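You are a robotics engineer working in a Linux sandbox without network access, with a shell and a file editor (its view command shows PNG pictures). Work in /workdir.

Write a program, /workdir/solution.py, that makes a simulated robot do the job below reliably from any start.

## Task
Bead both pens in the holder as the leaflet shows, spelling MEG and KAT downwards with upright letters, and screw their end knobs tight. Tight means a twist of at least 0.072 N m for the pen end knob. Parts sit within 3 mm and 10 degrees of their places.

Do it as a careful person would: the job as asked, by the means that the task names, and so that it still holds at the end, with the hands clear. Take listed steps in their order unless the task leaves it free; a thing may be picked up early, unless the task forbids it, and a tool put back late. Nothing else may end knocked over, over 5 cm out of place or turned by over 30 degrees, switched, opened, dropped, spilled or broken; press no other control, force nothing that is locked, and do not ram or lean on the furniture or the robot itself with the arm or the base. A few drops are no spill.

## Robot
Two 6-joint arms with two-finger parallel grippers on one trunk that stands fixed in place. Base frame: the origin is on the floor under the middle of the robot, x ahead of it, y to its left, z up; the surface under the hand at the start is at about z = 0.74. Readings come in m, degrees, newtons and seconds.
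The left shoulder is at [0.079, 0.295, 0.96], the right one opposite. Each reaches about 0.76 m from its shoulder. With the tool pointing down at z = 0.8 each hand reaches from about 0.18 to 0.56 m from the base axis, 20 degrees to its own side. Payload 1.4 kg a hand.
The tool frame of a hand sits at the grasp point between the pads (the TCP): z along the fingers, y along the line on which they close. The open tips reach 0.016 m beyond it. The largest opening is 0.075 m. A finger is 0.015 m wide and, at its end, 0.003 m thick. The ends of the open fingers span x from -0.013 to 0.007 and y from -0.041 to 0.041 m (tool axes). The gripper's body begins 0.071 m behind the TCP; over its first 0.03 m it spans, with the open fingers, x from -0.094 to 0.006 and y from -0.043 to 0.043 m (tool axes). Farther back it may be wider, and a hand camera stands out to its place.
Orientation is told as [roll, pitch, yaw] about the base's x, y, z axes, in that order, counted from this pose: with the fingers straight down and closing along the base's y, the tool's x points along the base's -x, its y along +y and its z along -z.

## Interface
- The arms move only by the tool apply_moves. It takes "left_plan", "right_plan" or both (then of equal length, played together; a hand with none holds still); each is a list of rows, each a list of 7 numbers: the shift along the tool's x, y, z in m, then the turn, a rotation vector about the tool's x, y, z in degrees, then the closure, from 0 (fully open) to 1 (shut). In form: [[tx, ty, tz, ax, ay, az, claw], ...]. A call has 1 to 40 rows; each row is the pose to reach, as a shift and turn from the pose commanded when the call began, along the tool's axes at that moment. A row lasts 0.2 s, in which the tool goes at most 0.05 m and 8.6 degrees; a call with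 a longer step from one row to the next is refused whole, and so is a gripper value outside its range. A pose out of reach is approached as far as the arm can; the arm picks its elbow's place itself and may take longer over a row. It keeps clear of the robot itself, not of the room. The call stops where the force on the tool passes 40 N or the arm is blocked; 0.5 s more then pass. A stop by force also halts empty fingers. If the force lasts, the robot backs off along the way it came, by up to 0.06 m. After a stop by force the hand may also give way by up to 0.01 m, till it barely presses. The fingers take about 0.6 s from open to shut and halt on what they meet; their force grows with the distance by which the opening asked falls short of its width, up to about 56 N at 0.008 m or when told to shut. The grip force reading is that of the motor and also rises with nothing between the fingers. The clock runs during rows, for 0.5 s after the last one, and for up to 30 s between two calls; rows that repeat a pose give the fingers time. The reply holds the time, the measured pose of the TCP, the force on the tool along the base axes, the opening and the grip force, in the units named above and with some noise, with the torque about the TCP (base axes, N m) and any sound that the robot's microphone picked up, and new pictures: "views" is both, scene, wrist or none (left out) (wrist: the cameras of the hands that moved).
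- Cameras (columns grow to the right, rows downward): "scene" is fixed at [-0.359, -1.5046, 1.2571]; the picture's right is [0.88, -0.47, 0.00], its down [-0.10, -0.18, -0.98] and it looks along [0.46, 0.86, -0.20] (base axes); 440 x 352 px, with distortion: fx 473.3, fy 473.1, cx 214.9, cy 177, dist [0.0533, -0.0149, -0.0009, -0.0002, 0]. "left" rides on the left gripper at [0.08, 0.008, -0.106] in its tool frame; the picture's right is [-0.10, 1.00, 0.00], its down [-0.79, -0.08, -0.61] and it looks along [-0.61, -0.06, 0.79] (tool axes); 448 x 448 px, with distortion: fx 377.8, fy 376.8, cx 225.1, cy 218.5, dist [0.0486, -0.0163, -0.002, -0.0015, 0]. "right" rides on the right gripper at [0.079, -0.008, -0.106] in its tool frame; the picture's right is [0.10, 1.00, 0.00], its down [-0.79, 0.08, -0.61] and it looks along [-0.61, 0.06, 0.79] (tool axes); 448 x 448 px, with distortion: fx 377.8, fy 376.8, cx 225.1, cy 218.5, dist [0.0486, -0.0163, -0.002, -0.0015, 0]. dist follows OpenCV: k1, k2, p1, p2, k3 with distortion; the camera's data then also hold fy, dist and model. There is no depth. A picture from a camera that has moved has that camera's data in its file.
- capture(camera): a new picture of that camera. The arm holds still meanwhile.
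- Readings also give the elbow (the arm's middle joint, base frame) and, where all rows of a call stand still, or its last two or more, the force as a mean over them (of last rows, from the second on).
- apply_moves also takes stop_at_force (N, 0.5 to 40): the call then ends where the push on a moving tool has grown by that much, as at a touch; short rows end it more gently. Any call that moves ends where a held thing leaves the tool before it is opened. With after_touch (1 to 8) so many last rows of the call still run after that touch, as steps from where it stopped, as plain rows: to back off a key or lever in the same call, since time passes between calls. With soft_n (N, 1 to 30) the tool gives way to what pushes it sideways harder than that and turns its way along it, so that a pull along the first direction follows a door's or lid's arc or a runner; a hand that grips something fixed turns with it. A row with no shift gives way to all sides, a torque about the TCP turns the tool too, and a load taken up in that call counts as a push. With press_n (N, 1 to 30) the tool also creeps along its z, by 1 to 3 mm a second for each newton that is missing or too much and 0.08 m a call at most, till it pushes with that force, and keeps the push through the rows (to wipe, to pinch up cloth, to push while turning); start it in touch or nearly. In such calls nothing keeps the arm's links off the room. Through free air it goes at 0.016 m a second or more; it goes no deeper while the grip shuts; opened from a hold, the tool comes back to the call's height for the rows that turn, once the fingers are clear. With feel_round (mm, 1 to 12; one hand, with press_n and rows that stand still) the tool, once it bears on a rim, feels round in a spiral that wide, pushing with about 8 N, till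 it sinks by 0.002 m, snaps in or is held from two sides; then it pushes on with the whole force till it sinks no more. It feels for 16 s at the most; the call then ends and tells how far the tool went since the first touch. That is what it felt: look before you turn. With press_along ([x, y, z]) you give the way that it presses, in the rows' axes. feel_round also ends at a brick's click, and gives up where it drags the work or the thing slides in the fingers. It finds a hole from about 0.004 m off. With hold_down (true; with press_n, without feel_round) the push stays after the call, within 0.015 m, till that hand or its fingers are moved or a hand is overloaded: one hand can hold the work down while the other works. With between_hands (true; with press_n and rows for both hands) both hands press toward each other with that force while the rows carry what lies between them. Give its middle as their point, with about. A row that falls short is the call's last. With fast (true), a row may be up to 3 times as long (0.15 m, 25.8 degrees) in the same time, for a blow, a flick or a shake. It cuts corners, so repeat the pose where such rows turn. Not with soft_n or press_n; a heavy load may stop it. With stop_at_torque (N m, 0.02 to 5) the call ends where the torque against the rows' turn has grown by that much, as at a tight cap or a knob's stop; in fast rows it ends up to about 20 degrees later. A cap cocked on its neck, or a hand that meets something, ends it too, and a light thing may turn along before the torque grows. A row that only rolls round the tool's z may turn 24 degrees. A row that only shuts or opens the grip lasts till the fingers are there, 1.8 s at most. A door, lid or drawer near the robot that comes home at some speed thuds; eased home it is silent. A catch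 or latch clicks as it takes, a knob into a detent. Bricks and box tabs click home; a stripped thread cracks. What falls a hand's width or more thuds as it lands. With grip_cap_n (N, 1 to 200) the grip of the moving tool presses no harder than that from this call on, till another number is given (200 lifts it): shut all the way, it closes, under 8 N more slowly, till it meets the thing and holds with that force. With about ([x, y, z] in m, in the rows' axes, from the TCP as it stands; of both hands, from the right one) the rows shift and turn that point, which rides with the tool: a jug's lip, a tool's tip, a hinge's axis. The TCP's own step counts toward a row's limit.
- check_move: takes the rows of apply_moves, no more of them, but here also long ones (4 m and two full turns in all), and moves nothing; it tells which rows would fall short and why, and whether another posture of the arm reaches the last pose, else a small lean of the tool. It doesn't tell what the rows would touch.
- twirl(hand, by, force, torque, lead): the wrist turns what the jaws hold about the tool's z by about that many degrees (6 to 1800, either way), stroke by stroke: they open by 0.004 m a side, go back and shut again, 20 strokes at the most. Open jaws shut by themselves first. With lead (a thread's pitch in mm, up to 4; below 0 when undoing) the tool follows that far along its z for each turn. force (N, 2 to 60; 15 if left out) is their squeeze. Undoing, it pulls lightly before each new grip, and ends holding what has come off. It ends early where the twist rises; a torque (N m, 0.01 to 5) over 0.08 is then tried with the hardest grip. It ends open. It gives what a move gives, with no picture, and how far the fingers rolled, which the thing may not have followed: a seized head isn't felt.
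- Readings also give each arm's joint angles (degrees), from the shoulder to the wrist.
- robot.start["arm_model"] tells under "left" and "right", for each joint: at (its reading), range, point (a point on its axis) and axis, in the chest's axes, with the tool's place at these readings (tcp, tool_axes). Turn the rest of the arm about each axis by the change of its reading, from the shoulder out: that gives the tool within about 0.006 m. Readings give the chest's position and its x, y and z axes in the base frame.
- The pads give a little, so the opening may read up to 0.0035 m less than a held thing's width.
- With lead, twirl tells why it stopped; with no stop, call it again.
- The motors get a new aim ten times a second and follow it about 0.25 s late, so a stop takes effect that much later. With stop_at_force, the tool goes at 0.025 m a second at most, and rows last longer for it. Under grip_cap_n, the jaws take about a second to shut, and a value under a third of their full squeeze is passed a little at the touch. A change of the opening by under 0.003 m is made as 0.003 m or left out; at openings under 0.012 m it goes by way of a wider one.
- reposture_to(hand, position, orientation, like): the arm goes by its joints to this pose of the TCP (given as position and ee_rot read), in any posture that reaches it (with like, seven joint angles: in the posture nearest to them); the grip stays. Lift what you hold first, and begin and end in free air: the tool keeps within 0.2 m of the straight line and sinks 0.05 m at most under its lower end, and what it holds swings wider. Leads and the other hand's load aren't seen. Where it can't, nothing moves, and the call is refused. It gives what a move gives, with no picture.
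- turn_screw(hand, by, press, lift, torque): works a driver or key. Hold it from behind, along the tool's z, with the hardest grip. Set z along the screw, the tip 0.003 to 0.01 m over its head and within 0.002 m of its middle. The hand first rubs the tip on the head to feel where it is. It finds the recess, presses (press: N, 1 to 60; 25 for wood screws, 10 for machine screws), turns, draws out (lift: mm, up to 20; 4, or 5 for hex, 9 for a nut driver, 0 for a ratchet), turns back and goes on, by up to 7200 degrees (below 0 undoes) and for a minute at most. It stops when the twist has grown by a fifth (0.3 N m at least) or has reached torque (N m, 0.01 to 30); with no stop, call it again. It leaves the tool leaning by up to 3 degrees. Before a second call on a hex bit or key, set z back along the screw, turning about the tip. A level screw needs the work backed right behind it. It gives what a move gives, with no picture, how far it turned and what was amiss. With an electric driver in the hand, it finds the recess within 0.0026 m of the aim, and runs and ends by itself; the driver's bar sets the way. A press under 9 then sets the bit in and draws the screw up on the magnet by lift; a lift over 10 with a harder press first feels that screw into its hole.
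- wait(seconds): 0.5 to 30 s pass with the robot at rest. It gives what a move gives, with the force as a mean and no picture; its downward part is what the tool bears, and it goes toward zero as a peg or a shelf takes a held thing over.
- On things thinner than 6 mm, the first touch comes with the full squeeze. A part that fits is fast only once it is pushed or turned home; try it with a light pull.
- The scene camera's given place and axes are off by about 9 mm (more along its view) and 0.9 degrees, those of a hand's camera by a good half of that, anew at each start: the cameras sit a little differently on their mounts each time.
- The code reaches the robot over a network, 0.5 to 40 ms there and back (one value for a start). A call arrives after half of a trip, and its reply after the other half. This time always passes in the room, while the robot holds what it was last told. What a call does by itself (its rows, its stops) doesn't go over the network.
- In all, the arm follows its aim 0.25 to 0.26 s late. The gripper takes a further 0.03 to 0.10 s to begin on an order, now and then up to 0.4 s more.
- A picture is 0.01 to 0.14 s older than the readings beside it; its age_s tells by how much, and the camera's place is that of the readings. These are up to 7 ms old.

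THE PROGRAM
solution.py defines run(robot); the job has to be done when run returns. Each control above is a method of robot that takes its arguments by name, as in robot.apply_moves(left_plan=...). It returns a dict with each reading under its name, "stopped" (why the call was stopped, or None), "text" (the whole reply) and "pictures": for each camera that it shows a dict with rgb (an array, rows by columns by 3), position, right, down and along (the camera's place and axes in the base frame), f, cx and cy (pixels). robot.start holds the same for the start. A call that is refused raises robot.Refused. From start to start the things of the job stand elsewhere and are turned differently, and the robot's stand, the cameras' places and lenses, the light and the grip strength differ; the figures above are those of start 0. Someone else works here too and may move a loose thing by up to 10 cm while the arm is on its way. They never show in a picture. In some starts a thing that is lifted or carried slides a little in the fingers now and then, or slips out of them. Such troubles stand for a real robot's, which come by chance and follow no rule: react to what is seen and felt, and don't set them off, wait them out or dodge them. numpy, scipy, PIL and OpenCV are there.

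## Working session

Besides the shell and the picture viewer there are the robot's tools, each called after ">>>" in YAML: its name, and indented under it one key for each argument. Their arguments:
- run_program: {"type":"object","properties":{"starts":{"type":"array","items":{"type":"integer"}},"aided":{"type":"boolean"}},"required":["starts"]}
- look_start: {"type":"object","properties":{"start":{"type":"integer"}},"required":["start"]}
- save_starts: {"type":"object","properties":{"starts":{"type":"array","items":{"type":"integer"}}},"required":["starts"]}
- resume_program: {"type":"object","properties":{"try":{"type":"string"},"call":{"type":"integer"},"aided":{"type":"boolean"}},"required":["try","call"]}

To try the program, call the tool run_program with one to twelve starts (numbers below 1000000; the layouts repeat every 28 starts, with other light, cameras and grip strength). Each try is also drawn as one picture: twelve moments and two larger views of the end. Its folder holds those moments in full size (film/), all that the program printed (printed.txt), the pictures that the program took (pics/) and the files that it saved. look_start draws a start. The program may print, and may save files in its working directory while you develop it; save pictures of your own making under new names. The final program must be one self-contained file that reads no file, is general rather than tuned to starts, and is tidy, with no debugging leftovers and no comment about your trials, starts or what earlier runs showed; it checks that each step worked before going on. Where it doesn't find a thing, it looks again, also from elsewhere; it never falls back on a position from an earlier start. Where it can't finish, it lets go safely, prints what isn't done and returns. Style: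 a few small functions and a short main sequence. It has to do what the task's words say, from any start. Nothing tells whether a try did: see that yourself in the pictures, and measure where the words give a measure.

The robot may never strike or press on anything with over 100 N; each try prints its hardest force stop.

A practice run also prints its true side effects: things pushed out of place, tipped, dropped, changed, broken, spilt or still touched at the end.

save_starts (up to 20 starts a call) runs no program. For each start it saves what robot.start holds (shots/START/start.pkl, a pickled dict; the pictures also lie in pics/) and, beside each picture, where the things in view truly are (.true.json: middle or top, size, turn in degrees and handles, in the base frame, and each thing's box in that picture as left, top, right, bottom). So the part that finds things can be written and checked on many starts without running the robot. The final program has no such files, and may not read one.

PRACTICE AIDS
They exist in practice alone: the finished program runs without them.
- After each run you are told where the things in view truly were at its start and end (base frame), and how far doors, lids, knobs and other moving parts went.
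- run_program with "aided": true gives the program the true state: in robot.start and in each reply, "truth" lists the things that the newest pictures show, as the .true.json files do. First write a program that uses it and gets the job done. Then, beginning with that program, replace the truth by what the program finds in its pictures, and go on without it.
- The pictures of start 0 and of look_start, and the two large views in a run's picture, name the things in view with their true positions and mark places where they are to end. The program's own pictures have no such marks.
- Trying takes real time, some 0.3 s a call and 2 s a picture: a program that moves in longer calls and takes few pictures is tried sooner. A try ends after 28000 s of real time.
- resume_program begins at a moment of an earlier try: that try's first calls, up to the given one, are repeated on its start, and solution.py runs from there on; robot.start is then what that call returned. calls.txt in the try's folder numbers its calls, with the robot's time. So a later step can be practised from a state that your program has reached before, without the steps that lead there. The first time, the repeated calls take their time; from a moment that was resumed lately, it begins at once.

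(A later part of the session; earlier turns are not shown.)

```bash
cd /workdir && cat parts/00_head.py parts/10_geom.py parts/20_kin.py parts/25_arm.py parts/30_shot.py parts/32_shapes.py
```

```text
"""Beads the two name pens as the leaflet shows and screws their end knobs tight.

Lengths are in metres and angles in radians. A pose is a 4 x 4 matrix in the base frame.
"""
from copy import copy
from dataclasses import dataclass, field, replace
from functools import cached_property
from itertools import combinations, product

import cv2
import numpy as np
from scipy.linalg import block_diag
from scipy.optimize import least_squares
from scipy.spatial.distance import cdist
from scipy.spatial.transform import Rotation

MM, DEG = 1e-3, np.pi / 180
X, Y, Z = np.eye(3)
TABLE = 0.74
# The leaflet: the beads of each pen from the bottom up, which spell MEG and KAT from the top down.
NAMES = {"pink": ("white", "green", "yellow", "red", "white"), "teal": ("black", "blue", "purple", "orange", "black")}
ATTEMPTS = 6


class Trouble(Exception):
    """A step that could not be done."""


# ---------------------------------------------------------------- geometry

def turn(axis, angle):
    return Rotation.from_rotvec(np.asarray(angle)[..., None] * axis).as_matrix()


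def pose(place=(0, 0, 0), axes=np.eye(3)):
    result = np.zeros(np.broadcast_shapes(np.shape(place)[:-1], np.shape(axes)[:-2]) + (4, 4))
    result[..., :3, :3], result[..., :3, 3], result[..., 3, 3] = axes, place, 1
    return result


def carry(frame, points):
    """Points given in a frame (or in each of many frames), in the frame's parent."""
    return points @ np.swapaxes(frame[..., :3, :3], -1, -2) + frame[..., None, :3, 3]


def inverse(frame):
    return np.linalg.inv(frame)


def rotation_vector(axes):
    return Rotation.from_matrix(axes).as_rotvec()


def shifted(frame, changes):
    """A pose shifted along the base's axes and turned about its own origin."""
    return pose(frame[:3, 3] + changes[..., :3], Rotation.from_rotvec(changes[..., 3:]).as_matrix() @ frame[:3, :3])


def difference(start, end):
    """The change that takes one pose to another."""
    return np.r_[end[:3, 3] - start[:3, 3], rotation_vector(end[:3, :3] @ start[:3, :3].T)]


def between(start, end, count):
    return shifted(start, np.linspace(0, 1, count + 1)[1:, None] * difference(start, end))


def raised(frame, height):
    return pose(height * Z) @ frame


def yaw_of(frame):
    return np.arctan2(frame[1, 0], frame[0, 0])


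def unit(vectors):
    return vectors / np.linalg.norm(vectors, axis=-1, keepdims=True)


def across(way):
    """Two directions square to a way and to each other."""
    return np.linalg.svd(way[None])[2][1:]


def all_ways(*choices):
    return [values.ravel() for values in np.meshgrid(*choices)]


def wrap(angle, period=2 * np.pi):
    return (angle + period / 2) % period - period / 2


DOWN = np.diag([-1.0, 1.0, -1.0])


def aim(heading, tilt, roll=0.0):
    """Tool axes with the fingers tilted from straight down towards a heading."""
    return turn(Z, heading) @ turn(Y, -np.asarray(tilt)) @ turn(Z, roll) @ DOWN


@dataclass
class Box:
    pose: np.ndarray
    half: np.ndarray

    def distance(self, points):
        beyond = np.abs((points - self.pose[:3, 3]) @ self.pose[:3, :3]) - self.half
        return np.linalg.norm(np.maximum(beyond, 0), axis=-1) + np.minimum(beyond.max(-1), 0)

    @property
    def top(self):
        return self.pose[2, 3] + self.half[2]

    def spans(self, points):
        """Whether some points lie over or under the box."""
        return self.distance(points * [1, 1, 0] + self.pose[2, 3] * Z) < MM

    def hides(self, points, eye):
        start, rays = (eye - self.pose[:3, 3]) @ self.pose[:3, :3], (points - eye) @ self.pose[:3, :3] + 1e-12
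        inner = np.sign(rays) * (self.half - 2 * MM)
        enters, leaves = ((-inner - start) / rays).max(-1), ((inner - start) / rays).min(-1)
        return (enters < np.minimum(leaves, 1)) & (leaves > 0)


def box_round(frame, parts):
    low, high = np.vstack(parts).min(0), np.vstack(parts).max(0)
    return Box(frame @ pose((low + high) / 2), (high - low) / 2)


# ---------------------------------------------------------------- the arms

SHOULDER, UPPER_ARM, FOREARM, WRIST = 0.02 * X, 0.264 * Z, 0.245 * X + 0.06 * Z, -0.074 * Z
HAND = np.array([-0.044, 0, -0.1663])
JOINT_AXES = (Z, Y, Y, Y, X, Z)
JOINT_RANGE = np.array([[-140, -86, -62, -176.5, -85, -115], [140, 116, 83, -3.5, 85, 115]]) * DEG


def links(base, joints):
    """The frames of the six joints and of the tool, for one posture or many."""
    offsets = (base, SHOULDER, UPPER_ARM, FOREARM, WRIST, 0 * Z)
    frames = [np.eye(4)]
    for offset, axis, angle in zip(offsets, JOINT_AXES, np.moveaxis(joints, -1, 0)):
        frames.append(frames[-1] @ pose(offset, turn(axis, angle)))
    return frames[1:] + [frames[-1] @ pose(HAND, DOWN)]


def posture(base, tool):
    """The joint angles, elbow up, for one tool pose or many; NaN where it is too far."""
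    axes = tool[..., :3, :3] @ DOWN
    wrist = tool[..., :3, 3] - axes @ HAND - base
    swing = np.arctan2(wrist[..., 1], wrist[..., 0])
    pitch, side, roll = Rotation.from_matrix(turn(Z, -swing) @ axes).as_euler("YXZ").T
    out = np.hypot(wrist[..., 0], wrist[..., 1]) - SHOULDER[0] - WRIST[2] * np.sin(pitch)
    up = wrist[..., 2] - WRIST[2] * np.cos(pitch)
    upper, fore = UPPER_ARM[2], np.linalg.norm(FOREARM)
    cosine = (out ** 2 + up ** 2 - upper ** 2 - fore ** 2) / (2 * upper * fore)
    bend = np.arccos(np.where(np.abs(cosine) <= 1, cosine, np.nan))
    shoulder = np.arctan2(out, up) - np.arctan2(fore * np.sin(bend), upper + fore * np.cos(bend))
    elbow = bend - np.arctan2(FOREARM[0], FOREARM[2])
    return np.stack([swing, shoulder, elbow, pitch - shoulder - elbow, side, roll], -1)


OPENING = 75 * MM
ROW_SHIFT, ROW_TURN, ROW_BEND = 36 * MM, 7 * DEG, 6 * DEG


class Arm:
    """One arm: its last readings, its calibration and its moves, all in true poses."""

    def __init__(self, robot, name, screens):
        self.robot, self.name, self.reading = robot, name, robot.start
        self.side = 1 if name == "left" else -1
        self.base = np.array(robot.start["chest position"]) + [0.06, 0.3 * self.side, 0]
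        self.offsets, self.sag, self.stand = np.zeros(6), np.zeros(6), np.eye(4)
        camera = robot.start["pictures"][name]
        axes = Rotation.from_matrix(np.c_[camera["right"], camera["down"], camera["along"]]).as_matrix()
        self.mount = inverse(self.told) @ pose(camera["position"], axes)
        self.claw, self.held, self.balance, self.screens, self.barred = 0.0, None, np.ones(3), screens, []

    def read(self, what):
        return self.reading[f"{self.name}_{what}"]

    @property
    def motors(self):
        angles = np.delete(self.read("joint angles"), 2) - [0, 0, 90, 90, 90, 0]
        return angles * [-self.side, 1, 1, 1, self.side, self.side] * DEG

    @property
    def told(self):
        """The tool's pose as the motors tell it."""
        axes = Rotation.from_euler("xyz", self.read("ee_rot"), degrees=True).as_matrix()
        return pose(self.read("position"), axes @ DOWN)

    @property
    def tool(self):
        return self.correction(self.motors) @ self.told

    def bend(self, joints):
        """How far the joints truly lie from their readings: offsets, and sag under the hand's weight."""
        frames = links(self.base, joints)
        levers = [np.cross(frame[..., :3, :3] @ axis, frames[-1][..., :3, 3] - frame[..., :3, 3])[..., 2]
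                  for frame, axis in zip(frames, JOINT_AXES)]
        return self.offsets - self.sag * np.stack(levers, -1)

    def correction(self, motors, play=0.0):
        true = self.stand @ links(self.base, motors + self.bend(motors) + play)[-1]
        return true @ inverse(links(self.base, motors)[-1])

    def motors_for(self, tools):
        joints = np.nan_to_num(posture(self.base, inverse(self.stand) @ tools), nan=np.pi)
        return joints - self.bend(joints)

    def reaches(self, tools, slack=0.0):
        motors = self.motors_for(tools)
        return ((motors > JOINT_RANGE[0] - slack) & (motors < JOINT_RANGE[1] + slack)).all(-1)

    def play(self, steps, claws=None, **options):
        """Plays rows, given as poses seen from the tool; returns why they were stopped, or None."""
        claws = [self.claw] * len(steps) if claws is None else claws
        rows = np.c_[steps[:, :3, 3], rotation_vector(steps[:, :3, :3]) / DEG, claws]
        try:
            self.reading = self.robot.apply_moves(**{f"{self.name}_plan": rows.tolist()}, **options)
        except self.robot.Refused as refusal:
            raise Trouble(f"a move was refused ({refusal})") from refusal
        self.claw = float(claws[-1])
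        return self.reading["stopped"]

    def follow(self, motors, pace=1.0, **options):
        """Goes through postures that lie close together, at a share of the greatest pace and slower at the end."""
        motors = np.r_[self.motors[None], motors]
        tools = links(self.base, motors)[-1]
        steps = inverse(tools[:-1]) @ tools[1:]
        efforts = [np.linalg.norm(steps[:, :3, 3], axis=1) / ROW_SHIFT, np.abs(np.diff(motors[:, :3], axis=0)).max(1) / ROW_BEND,
                   np.linalg.norm(rotation_vector(steps[:, :3, :3]), axis=1) / ROW_TURN]
        total = np.r_[0, np.cumsum(np.max(efforts, 0))] / pace
        rows_left = np.arange(int(total[-1]) + 3)[::-1]
        stops = total[-1] - rows_left ** 2 / (rows_left + 2 * pace)
        picks = np.searchsorted(total, stops[stops >= 0] - 1e-9)
        for part in np.array_split(picks, len(picks) // 40 + 1):
            stopped = self.play(inverse(self.told) @ tools[part], **options)
            if stopped:
                return stopped

    def glide(self, tool, **options):
        """Goes to a pose by the joints."""
        return self.follow(np.linspace(self.motors, self.motors_for(tool), 200), **options)

    def line(self, tool, pace=0.25, **options):
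        """Goes straight to a pose."""
        return self.follow(self.motors_for(between(self.tool, tool, 200)), pace, **options)

    def settle(self, tool, within=0.6 * MM, tries=8):
        """Goes straight to a pose, and nudges the tool while the soft joints leave it off; its height counts half."""
        self.line(tool)
        for _ in range(tries):
            change = difference(self.tool, tool)
            if np.linalg.norm(change[:3] * [1, 1, 0.5]) < within:
                break
            self.line(shifted(self.tool, 0.6 * change))

    def open_to(self, width, rows=1, **options):
        return self.play(np.tile(np.eye(4), (rows, 1, 1)), [1 - width / OPENING] * rows, **options)

    def look(self):
        self.play(np.eye(4)[None], views="wrist")
        return Shot(self, self.reading["pictures"][self.name])


# ---------------------------------------------------------------- pictures

GRAIN = 4


def sample(picture, pixels):
    """A picture's values between its pixels."""
    count = np.size(pixels) // 2
    rows = np.resize(np.float32(pixels), (count // 1000 + 1, min(count, 1000), 2))
    values = cv2.remap(picture, rows, None, cv2.INTER_LINEAR).reshape(-1, *picture.shape[2:])
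    return values[:count].reshape(np.shape(pixels)[:-1] + picture.shape[2:])


class Shot:
    """A picture of a hand camera, with the arm's state when it was taken."""

    def __init__(self, arm, picture):
        self.arm, self.motors, self.told, self.width = arm, arm.motors, arm.told, arm.read("grip_width")
        self.rgb = np.asarray(picture["rgb"], np.uint8)
        self.lens = np.array([[picture["f"], 0, picture["cx"]], [0, picture["fy"], picture["cy"]], [0, 0, 1]])
        self.distortion, self.screens = np.asarray(picture["dist"], float), arm.screens
        self.place()

    def place(self, play=0.0):
        self.tool = self.arm.correction(self.motors, play) @ self.told

    @property
    def camera(self):
        return self.tool @ self.arm.mount

    @property
    def eye(self):
        return self.camera[:3, 3]

    def from_hand(self):
        """The same shot with the tool's frame in place of the base frame."""
        view = copy(self)
        view.tool, view.screens = np.eye(4), []
        return view

    def pixels(self, points):
        seen = (points - self.eye) @ self.camera[:3, :3]
        x, y = np.moveaxis(np.clip(seen[..., :2] / np.maximum(seen[..., 2:], MM), -1.2, 1.2), -1, 0)
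        k1, k2, p1, p2, _ = self.distortion
        r2 = x * x + y * y
        radial = 1 + k1 * r2 + k2 * r2 * r2
        bent = [x * radial + 2 * p1 * x * y + p2 * (r2 + 2 * x * x), y * radial + 2 * p2 * x * y + p1 * (r2 + 2 * y * y)]
        return np.stack(bent, -1) * np.diag(self.lens)[:2] + self.lens[:2, 2]

    def sights(self, pixels):
        """The directions of pixels in the camera's frame."""
        flat = cv2.undistortPoints(np.reshape(pixels, (-1, 1, 2)).astype(float), self.lens, self.distortion)[:, 0]
        return unit(np.c_[flat, np.ones(len(flat))])

    def lab(self):
        return cv2.cvtColor(self.rgb * np.float32(self.arm.balance / 255), cv2.COLOR_RGB2Lab)

    @cached_property
    def grey(self):
        return np.uint8(2.5 * self.lab()[..., 0])

    def spottiness(self):
        """How well each pixel is ringed by edges that face it from about a bead's radius."""
        reach = np.moveaxis(np.mgrid[-16:17, -16:17], 0, -1)[..., ::-1]
        sides = []
        for x, y, _ in ring(1, corners=12):
            facing = np.sqrt(np.maximum(self.slopes @ np.float32([x * x - y * y, 2 * x * y, y * y - x * x]), 0))
            ray = np.exp(-((reach @ [x, y] - 8.5) / 4.5) ** 4 - (reach @ [-y, x] / 2) ** 2)
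            sides.append(np.log1p(cv2.filter2D(facing, -1, ray / ray.sum()).clip(0)))
        return np.sort(sides, 0)[:6].mean(0)

    @cached_property
    def slopes(self):
        smooth = cv2.GaussianBlur(self.lab(), (0, 0), 0.7)
        dx, dy = cv2.Scharr(smooth, -1, 1, 0) / 32, cv2.Scharr(smooth, -1, 0, 1) / 32
        return np.dstack([(dx * dx).sum(2), 2 * (dx * dy).sum(2), (dy * dy).sum(2)])

    def edges(self, pixels, normals):
        """The energy of the edges across the normals at some pixels; that of the grain is under 1."""
        x, y = normals.T
        energy = (sample(self.slopes, pixels) * np.c_[x * x, x * y, y * y]).sum(-1)
        return np.maximum(energy, 0) / 4

    def agreement(self, pixels, normals):
        """From -1 to 1, how clearly there are edges across the normals at some pixels, whatever their contrast."""
        x, y = normals.T
        slopes = sample(self.slopes, pixels)
        return (slopes * np.c_[x * x - y * y, 2 * x * y, y * y - x * x]).sum(-1) / (slopes[..., 0] + slopes[..., 2] + GRAIN)

    @cached_property
    def clear(self):
        """Where the picture is free of the gripper."""
        mask = self.without(both_fingers(FINGER, self.width) + PALM, self.tool)
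        return cv2.erode(mask, np.ones((9, 9), np.uint8), borderValue=0)

    def without(self, parts, frame):
        mask = np.ones(self.rgb.shape[:2], np.uint8)
        for part in parts:
            hull = cv2.convexHull(self.pixels(carry(frame, part)).astype(np.float32))
            cv2.fillConvexPoly(mask, np.round(hull).astype(np.int32), 0)
        return mask

    def sees(self, points):
        seen = sample(self.clear, self.pixels(points)) > 0
        for box in self.screens:
            seen &= ~box.hides(points, self.eye)
        return seen

    def on_level(self, pixels, height):
        rays = self.sights(pixels) @ self.camera[:3, :3].T
        return self.eye + rays * (height - self.eye[2]) / np.minimum(rays[:, 2:], -1e-3)


# ---------------------------------------------------------------- shapes, as lists of convex parts

def ring(radius, height=0.0, corners=24):
    angles = np.arange(corners) * 2 * np.pi / corners
    return np.c_[radius * np.cos(angles), radius * np.sin(angles), np.full(corners, height)]


def lathed(*profile, corners=24):
    return np.vstack([ring(radius, height, corners) for radius, height in profile])


def block(length, width, low, high):
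    return np.array(list(product((-length / 2, length / 2), (-width / 2, width / 2), (low, high))))


def in_mm(*parts):
    return [part * MM for part in parts]


HOLES = [ring(2.65, 7), ring(2.65, -7)]
CUBE = in_mm(block(14, 14, -7, 7), block(14, 14, 7, 7), block(14, 14, -7, -7), *HOLES)
ROUND = in_mm(lathed(*[(np.sqrt(8.5 ** 2 - z ** 2), z) for z in np.linspace(-7, 7, 9)]), *HOLES)
KNOB = in_mm(lathed((7, -7.7), (7, 2), (6.4, 4.6), (5.2, 6.4), (3, 7.5), (0, 7.8)), ring(7, -7.7))
# A pen has its origin at its foot; the blocks have theirs in the middle of their tops.
PEN_LENGTH, COLLAR, BEAD, PEN_FOOT = 155 * MM, 78 * MM, 14 * MM, TABLE + 6 * MM
PEN = in_mm(lathed((0.5, 0), (6.35, 12), (6.35, 76), corners=6), ring(6.25, 78), lathed((2, 78), (2, 148)), lathed((2.1, 148), (2.1, 153.7), (1, 155)))
SOCKETS, RACK_HOLES = np.array([40 * Y, -40 * Y]) * MM, np.array([35 * Y, -35 * Y]) * MM
DOT = np.array([-28, 0, -20]) * MM
HOLDER = in_mm(block(50, 150, -46, 0), block(50, 150, 0, 0), *[ring(6.9, corners=6) + socket / MM for socket in SOCKETS])
RACK = in_mm(block(60, 130, -40, 0), block(60, 130, 0, 0))
BOARD = in_mm(block(152, 152, -6, 0), block(152, 152, 0, 0))

FINGER_EDGES = in_mm(np.array([[6.4, 2.5, 13.9], [6.35, 7.4, -13.4]]), np.array([[6.35, 7.4, -13.4], [6.2, 22.6, -49.6]]),
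                     np.array([[6.4, -0.3, 13.9], [-3.2, 0, 14.4], [-15.7, 0, 1.8], [-32.4, 1.2, -16.4], [6.4, 1, -16.6]]))
FINGER = in_mm(np.array([[6.4, 2.5, 13.9], [6.4, -0.3, 13.9], [-3.2, 0, 14.4], [-3.2, 2.5, 14.4], [6.4, 7.4, -13.4],
                         [6.4, 0.8, -13.4], [-29.5, 1, -13.4], [-29.5, 6, -13.4]]),
               np.array([[6.4, 7.4, -13.4], [6.4, 0.8, -13.4], [-29.5, 1, -13.4], [-29.5, 6, -13.4], [6.2, 25, -55],
                         [6.2, 25, -75], [6.2, 3.5, -75], [-72, 3.5, -60], [-72, 20, -60]]))
PALM = in_mm(np.array(list(product((-60, 8), (-48, 48), (-100, -67)))))


def both_fingers(parts, width):
    return [(part + width / 2 * Y) * [1, side, 1] for part in parts for side in (1, -1)]
```

```bash
cd /workdir && cat parts/35_fit.py parts/40_calibrate.py; cat parts/55_bench.py parts/58_survey.py
```

```text
# ---------------------------------------------------------------- fitting shapes to edges

WOBBLE = 2


def outline(shot, parts, frame, most=90):
    """Points along the outlines of a shape's parts, in its own frame, and the normals there in the picture."""
    points, normals = [], []
    for part in parts:
        pixels = shot.pixels(carry(frame, part))
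        corners = cv2.convexHull(pixels.astype(np.float32), returnPoints=False)[:, 0]
        corners = np.r_[corners, corners[0]]
        sides = np.diff(pixels[corners], axis=0)
        way = np.r_[0, np.cumsum(np.linalg.norm(sides, axis=1))]
        stops = np.linspace(0, way[-1], int(np.clip(way[-1] / 1.5, 8, most)), endpoint=False)
        points.append(np.stack([np.interp(stops, way, column) for column in part[corners].T], -1))
        normals.append(unit(sides[np.searchsorted(way, stops, "right") - 1] @ [[0, -1], [1, 0]]))
    points, normals = np.vstack(points), np.vstack(normals)
    seen = shot.sees(carry(frame, points))
    return points[seen], normals[seen]


def fit(shots, parts, guess, doubt, reach=2.0, wobble=WOBBLE, most=90):
    """The pose near a guess that lays a shape's outlines on the edges in the shots, and how clearly they show there.

    doubt is the spread of the guess, as six numbers or as independent rows of shift and turn. Edges are
    sought within reach pixels at first, and each shot as a whole may lie off by wobble pixels.
    """
    doubt = np.diag(doubt) if np.ndim(doubt) == 1 else np.asarray(doubt)
    size, probes = len(doubt), np.linspace(-2.5, 2.5, 21)[:, None]
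    state, nudges = np.zeros(size + 2 * len(shots)), np.r_[np.zeros((1, size)), 0.01 * np.eye(size)]
    for blur in np.r_[np.geomspace(reach, 0.6, int(4 + 4 * np.log(reach / 0.6))), 0.6, 0.6]:
        frames = shifted(guess, (state[:size] + nudges) @ doubt)
        pull, stiffness, agreements = -state, np.eye(len(state)), [np.zeros(5)]
        for k, shot in enumerate(shots):
            points, normals = outline(shot, parts(shot) if callable(parts) else parts, frames[0], most)
            if not len(points):
                continue
            own = slice(size + 2 * k, size + 2 * k + 2)
            pixels = shot.pixels(carry(frames, points)) + wobble * state[own]
            rates = np.zeros((len(points), len(state)))
            rates[:, :size], rates[:, own] = ((pixels[1:] - pixels[0]) * normals).sum(-1).T / 0.01, wobble * normals
            energy = shot.edges(pixels[0] + blur * probes[..., None] * normals, normals)
            belief = (1 + energy) * np.exp(-probes ** 2 / 2)
            belief /= belief.sum(0)
            middle = (belief * probes).sum(0)
            sharpness = np.clip(1 - (belief * (probes - middle) ** 2).sum(0), 0.3, 1)
            pull = pull + rates.T @ middle / blur
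            stiffness = stiffness + (rates.T * sharpness) @ rates / blur ** 2
            agreements.append(shot.agreement(pixels[0], normals))
        state = state + np.linalg.solve(stiffness, pull)
    return shifted(guess, state[:size] @ doubt), np.concatenate(agreements).mean()


def spot(shots, parts, guess, doubt, wobble):
    """The guess, shifted by up to three times each row of doubt, to where its outlines agree best with the shots."""
    steps = np.stack(all_ways(*[np.linspace(-3, 3, 2 * int(np.linalg.norm(row) / 0.15 / MM) + 3) for row in doubt]), -1)
    places, scores = guess[:3, 3] + steps @ doubt, -0.015 * (steps ** 2).sum(1)
    for shot in shots:
        points, normals = outline(shot, parts(shot) if callable(parts) else parts, guess, 60)
        if len(points):
            moves = shot.pixels(places) - shot.pixels(guess[:3, 3])
            low, high = moves.min(0) - 1, moves.max(0) + 2
            shifts = np.stack(np.meshgrid(*map(np.arange, low, high)), -1)
            sums = shot.agreement(shot.pixels(carry(guess, points)) + shifts[:, :, None], normals).mean(-1)
            sums = cv2.dilate(np.float32(sums), cv2.getStructuringElement(cv2.MORPH_ELLIPSE, (2 * wobble + 1,) * 2))
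            scores = scores + sample(sums, moves - low) / len(shots)
    return pose(places[np.argmax(scores)], guess[:3, :3])


def upright(across, up=0.0, yaw=0.0, lean=0.0):
    """The doubt about a standing thing's pose."""
    return np.array([across, across, up, lean, lean, yaw])


# ---------------------------------------------------------------- calibration

# An arm's errors: joint offsets, sag, shift and turn of its stand, shift and turn of its camera about the fingers.
ARM_USUAL = np.r_[[0] * 6, [0, 0.019, 0.002, 0.014, 0.015, 0], [0, 0, -3 * MM], [0, -0.8 * DEG, 0], [0] * 6]
ARM_DOUBT = np.r_[np.array([0.4, 1, 1, 3, 2, 2.5]) * DEG, [0.005] * 6, np.array([15, 4, 5]) * MM,
                  np.array([0.2, 0.4, 0.01]) * DEG, np.array([0.4, 0.4, 0.8]) * MM, [0.2 * DEG] * 3]
PLAY = 0.07 * DEG
PIXEL = 1 / 380


def softened(errors):
    """Errors, counted in their spreads, with the large ones tamed."""
    return np.sign(errors) * np.sqrt(2 * np.log1p(errors ** 2 / 2))


def best_matches(looks, others):
    """For each feature, the one among the others that clearly looks most like it, or -1."""
    nearest = cv2.BFMatcher().knnMatch(looks, others, k=2)
    return np.array([a.trainIdx if a.distance < 0.8 * b.distance else -1 for a, b in nearest])


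def shared_sights(shots):
    """Features seen in two shots: the shots' numbers, the two sights, and whether the pair agrees on it."""
    sift = cv2.SIFT_create(contrastThreshold=0.02, edgeThreshold=6, enable_precise_upscale=True)
    features = []
    for shot in shots:
        grey = cv2.cvtColor(shot.rgb, cv2.COLOR_RGB2GRAY)
        points, looks = sift.compute(grey, [p for p in sift.detect(grey, shot.clear) if 1.9 < p.size < 9])
        if len(points) > 20:
            features.append((shots.index(shot), shot.sights(cv2.KeyPoint_convert(points)), np.sqrt(looks)))
    found = []
    for (i, sights_i, looks_i), (j, sights_j, looks_j) in combinations(features, 2):
        there, back = best_matches(looks_i, looks_j), best_matches(looks_j, looks_i)
        mutual = (there >= 0) & (back[there] == np.arange(len(there)))
        a, b = np.hsplit(np.unique(np.c_[sights_i[mutual], sights_j[there[mutual]]], axis=0), 2)
        plausible = np.abs(ray_gaps(shots[i].camera, a, shots[j].camera, b)) < 0.1
        a, b = a[plausible], b[plausible]
        agreed = np.zeros(len(a), bool)
        if len(a) >= 15:
            _, inliers = cv2.findEssentialMat(a[:, :2] / a[:, 2:], b[:, :2] / b[:, 2:], np.eye(3), threshold=0.8 * PIXEL)
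            if inliers is not None and inliers.sum() >= 12:
                agreed = inliers[:, 0] > 0
        found.append((np.full(len(a), i), a, np.full(len(a), j), b, agreed))
    if sum(pair[-1].any() for pair in found) < len(shots) / 2:
        raise Trouble("the pictures have too little in common to calibrate the arms")
    return [np.concatenate(column) for column in zip(*found)]


def ray_gaps(cameras_a, sights_a, cameras_b, sights_b):
    """The angles by which pairs of rays miss each other."""
    a = (cameras_a[..., :3, :3] @ sights_a[..., None])[..., 0]
    b = (cameras_b[..., :3, :3] @ sights_b[..., None])[..., 0]
    line = unit(cameras_b[..., :3, 3] - cameras_a[..., :3, 3])
    across_a, across_b = np.cross(line, a), np.cross(line, b)
    return (across_a * b).sum(-1) / np.sqrt((across_a ** 2 + across_b ** 2).sum(-1))


def find_mount(shots):
    """How a hand's camera truly sits, from the outline of the fingers, both nearly shut and open, in its shots."""
    views = []
    for group in ([s for s in shots if s.width < 30 * MM], [s for s in shots if s.width > 30 * MM]):
        view = group[0].from_hand()
        view.slopes, view.clear = np.median([shot.slopes for shot in group[:12]], axis=0), np.ones_like(view.clear)
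        view.width = np.mean([shot.width for shot in group])
        views.append(view)
    seen, _ = fit(views, lambda view: both_fingers(FINGER_EDGES[:2], view.width), np.eye(4),
                  [4 * MM] * 3 + [0.3 * DEG] * 3, reach=16, wobble=0)
    seen, clarity = fit(views, lambda view: both_fingers(FINGER_EDGES, view.width), seen,
                         [1 * MM] * 3 + [0.1 * DEG] * 3, reach=2, wobble=0)
    note('finger strength', round(clarity, 2))
    return inverse(seen) @ view.camera


def calibrate(arms, shots):
    """Finds the errors of the arms and their cameras with which all shots show one and the same room."""
    for arm in arms:
        own = [shot for shot in shots if shot.arm is arm]
        colours = np.vstack([shot.rgb[::4, ::4][shot.clear[::4, ::4] > 0] for shot in own]) + 1.0
        arm.balance = 1 / np.median(colours / colours.mean(1, keepdims=True), axis=0)
        arm.mount = find_mount(own)
    mounts = [arm.mount for arm in arms]
    i, a, j, b, used = shared_sights(shots)
    motors, told = np.array([shot.motors for shot in shots]), np.array([shot.told for shot in shots])
    owners = [np.array([shot.arm is arm for shot in shots]) for arm in arms]
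    split = len(arms) * len(ARM_DOUBT)

    def gaps(errors):
        plays, cameras = errors[split:].reshape(-1, 6) * PLAY, told.copy()
        for arm, own, mount, values in zip(arms, owners, mounts, errors[:split].reshape(len(arms), -1)):
            arm.offsets, arm.sag, stand, slip = (ARM_USUAL + values * ARM_DOUBT).reshape(4, 6)
            arm.stand = shifted(pose(arm.base), stand) @ pose(-arm.base)
            arm.mount = shifted(np.eye(4), slip) @ mount
            cameras[own] = arm.correction(motors[own], plays[own]) @ told[own] @ arm.mount
        return ray_gaps(cameras[i], a, cameras[j], b) / PIXEL

    errors = np.zeros(split + len(shots) * 6)
    for spread in (4.0, 1.0, 0.3):
        errors = least_squares(lambda e: np.r_[softened(gaps(e)[used] / spread), e], errors, max_nfev=6).x
        used = np.abs(gaps(errors)) < 3 * spread
    for shot, play in zip(shots, errors[split:].reshape(-1, 6) * PLAY):
        shot.place(play)
    note('calibration', used.sum(), len(used), np.median(np.abs(gaps(errors)[used])).round(3), 'play', errors[split:].std().round(2))
    for arm in arms: note(arm.name, arm.offsets / DEG, arm.sag, arm.mount[:3, 3] / MM)


# ---------------------------------------------------------------- what is known of the bench

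PEGS = 2 * MM
BEAM = Box(pose((0.045, 0, 0.823)), np.array([0.12, 0.44, 0.033]))
SIDE_WALL = 0.46


class Bench:
    """The arms, and where the things are."""

    def __init__(self, robot):
        self.screens = []
        self.arms = self.left, self.right = Arm(robot, "left", self.screens), Arm(robot, "right", self.screens)
        self.holder = self.rack = self.board = None
        self.sockets, self.pens, self.pieces, self.clutter, self.looks = {}, {}, [], [], 0

    def other(self, arm):
        return self.right if arm is self.left else self.left

    @property
    def heading(self):
        return yaw_of(self.holder)

    @property
    def tabs(self):
        return box_round(self.holder, in_mm(block(24, 194, -46, -39)))

    @property
    def blocks(self):
        """The boxes on which a small thing may stand."""
        return [box_round(self.holder, HOLDER), box_round(self.rack, RACK), box_round(raised(self.board, PEGS), BOARD)]

    def floor(self, points):
        """The height of what things stand on at some points."""
        return np.max([np.where(box.spans(points), box.top, TABLE) for box in self.blocks], 0)

    def remember(self, piece):
        if piece.shape is PEN:
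            self.pens[piece.name] = piece
        else:
            self.pieces.append(piece)

    def forget(self, piece):
        self.pens = {name: pen for name, pen in self.pens.items() if pen is not piece}
        self.pieces = [other for other in self.pieces if other is not piece]

    def boxes(self, but=None):
        """The large things, without one that is being handled and the block that a small one stands on."""
        wall = Box(pose(axes=self.holder[:3, :3]) @ pose((SIDE_WALL + 1) * Y), np.array([2, 1, 2]))
        blocks = [box for box in self.blocks if but is None or but.shape is PEN or not box.spans(but.place)]
        pens = [box_round(pen.pose, in_mm(block(17, 17, 0, 165))) for pen in self.pens.values() if pen is not but]
        return [BEAM, wall, self.tabs] + blocks + pens

    def balls(self, but=None):
        """The small things, as rows of x, y, z and radius."""
        pieces = [np.r_[piece.place, 9.5 * MM] for piece in self.pieces if piece is not but]
        return np.reshape(pieces + [np.r_[place, 18 * MM] for place in self.clutter], (-1, 4))

    def room(self, points, but=None):
        """How far some points lie from the nearest thing."""
        balls = [np.linalg.norm(points - ball[:3], axis=-1) - ball[3] for ball in self.balls(but)]
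        return np.min([box.distance(points) for box in self.boxes(but)] + balls, 0)

    def find_blocks(self, shots):
        away = np.linalg.norm((GRID - self.holder[:3, 3])[..., :2], axis=-1)
        self.screens.clear()
        self.rack = find_block(shots, RACK, woodness, (away > 0.08) & (away < 0.36), self.rack)
        self.board = find_block(shots, BOARD, lightness, (away > 0.1) & (away < 0.33), self.board)
        self.screens += self.blocks[:2]

    def level(self, shots):
        """Sets the calibration level by the tops of the blocks."""
        blocks = ((self.holder, HOLDER), (self.rack, RACK), (self.board, BOARD))
        corners = np.vstack([carry(frame, shape[1]) for frame, shape in blocks])
        heights = np.repeat([TABLE + np.ptp(shape[0][:, 2]) for _, shape in blocks], 8)
        change = levelling(corners, heights)
        for arm in self.arms:
            arm.stand = change @ arm.stand
        for shot in shots:
            shot.tool = change @ shot.tool
        self.holder, self.rack, self.board = [pose((change @ frame)[:3, 3], turn(Z, yaw_of(frame))) for frame, _ in blocks]

    def read_dots(self, shots):
        """Notes which socket belongs to which colour."""
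        for socket in SOCKETS:
            dot = carry(self.holder, (socket + DOT)[None])[0]
            facing = sorted(watching(shots, dot, 30), key=lambda shot: unit(shot.eye - dot) @ self.holder[:3, 0])
            self.sockets[hue_at(facing[:3], dot, NAMES)] = carry(self.holder, socket[None])[0]

    def find_pens(self, shots):
        """Notes the pens that stand in the rack."""
        for hole in carry(self.rack, RACK_HOLES):
            guess = pose(hole - 34 * MM * Z, self.rack[:3, :3] @ turn(Z, 30 * DEG))
            own = watching(shots, hole + 25 * MM * Z)
            if len(own) > 1:
                pen = Pen(hue_at(own, hole + 20 * MM * Z, NAMES), guess).fitted(own, upright(1.5 * MM, MM, 0, 2 * DEG), reach=4, wobble=1)
                note('pen', pen.name, pen.place, pen.pose[:3, 2], round(pen.clarity, 2))
                if pen.name in self.sockets and pen.clarity > 0.35:
                    self.pens[pen.name] = pen

    def find_pieces(self, shots):
        """Notes all that looks like a bead or a knob, and where the table is cluttered with other things."""
        points = GRID + (self.floor(GRID) + 7 * MM)[..., None] * Z
        spots = overhead(shots, Shot.spottiness, points)
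        busy = cv2.medianBlur(np.uint8(100 * spots), 25) / 100 - np.median(spots[spots > 0])
        fittings = np.r_[carry(self.holder, SOCKETS), carry(self.rack, RACK_HOLES)]
        self.pieces, self.clutter = [], []
        for cell in peaks(spots, 12 * MM, 0.6):
            own = watching(shots, points[cell])
            if self.tabs.distance(points[cell]) < 5 * MM or cdist([points[cell]], fittings).min() < 2 * BEAD:
                continue
            if busy[cell] > 0.1:
                self.clutter.append(points[cell])
            elif len(own) > 1:
                piece = identify(own, points[cell])
                if all(np.linalg.norm(piece.place - other.place) > 10 * MM for other in self.pieces):
                    self.pieces.append(piece)
        for p in self.pieces: note('piece', p.name, p.place, 'up', p.pose[2, 2].round(1), round(p.clarity, 2))


# ---------------------------------------------------------------- the first look round

# For the left arm: x, y and z of the tool, its heading, tilt and roll in degrees, and the closure.
SURVEY = np.array([(0.24, 0.22, 0.99, 0, 0, 0, 0.9), (0.22, 0.26, 1.0, 35, 0, 0, 0.25), (0.38, 0.26, 0.965, 15, 0, 0, 0.25),
                   (0.5, 0.25, 0.96, 10, 15, 0, 0.25), (0.44, 0.27, 0.96, -10, 25, 25, 0.9), (0.45, 0.28, 0.96, -55, 10, 0, 0.25),
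                   (0.52, 0.2, 0.955, -25, 12, 0, 0.25), (0.56, 0.1, 0.96, -15, 32, 0, 0.9), (0.48, 0.06, 0.96, 0, 20, -25, 0.25),
                   (0.36, -0.02, 0.96, 30, 12, 0, 0.25), (0.41, 0.12, 0.955, -10, 0, 0, 0.25), (0.33, 0.15, 0.98, -20, 42, 0, 0.9),
                   (0.3, 0.1, 0.97, 40, 8, 0, 0.9), (0.25, 0.05, 0.99, 0, 0, 0, 0.25), (0.27, 0.24, 0.98, -45, 5, 0, 0.25)])


def resting(arm):
    return pose((0.21, 0.31 * arm.side, 1.07), aim(0, 25 * DEG))


def sweep(arm, swing):
    """Shots of the table from well above the things, with the pattern swung about the arm's shoulder."""
    shots, swung = [], pose(arm.base, turn(Z, swing)) @ pose(-arm.base)
    for x, y, z, heading, tilt, roll, arm.claw in SURVEY:
        arm.glide(swung @ pose((x, y * arm.side, z), aim(heading * arm.side * DEG, tilt * DEG, roll * arm.side * DEG)))
        shots.append(arm.look())
    arm.glide(resting(arm))
    return shots


def survey(bench, inwards):
    return [shot for arm in bench.arms for shot in sweep(arm, -arm.side * inwards)]


def survey_aside(bench, inwards):
    """More shots where the work stands off to one side."""
    arm = bench.left if bench.heading > 0 else bench.right
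    return sweep(arm, bench.heading - arm.side * inwards) if abs(bench.heading) > 20 * DEG else []


def take_stock(bench, inwards):
    """Calibrates the arms and finds everything."""
    bench.screens.clear()
    bench.rack = bench.board = None
    for arm in bench.arms:
        arm.glide(resting(arm))
    shots = survey(bench, inwards)
    calibrate(bench.arms, shots)
    bench.holder = find_block(shots, HOLDER, woodness)
    more = survey_aside(bench, inwards)
    if more:
        shots += more
        calibrate(bench.arms, shots)
        bench.holder = find_block(shots, HOLDER, woodness)
    bench.find_blocks(shots)
    bench.level(shots)
    bench.read_dots(shots)
    bench.find_pens(shots)
    bench.find_pieces(shots)
    checkpoint((bench, shots), 'survey')
    if set(bench.sockets) != set(NAMES):
        raise Trouble("the dots on the holder were not read")


def look_again(bench):
    """Finds the loose things anew, from other places than before."""
    bench.looks += 1
    inwards = bench.looks % 3 * 7 * DEG
    park(bench)
    shots = survey(bench, inwards) + survey_aside(bench, inwards)
    bench.find_blocks(shots)
    bench.find_pens(shots)
    bench.find_pieces(shots)
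    checkpoint((bench, shots), 'again')
```

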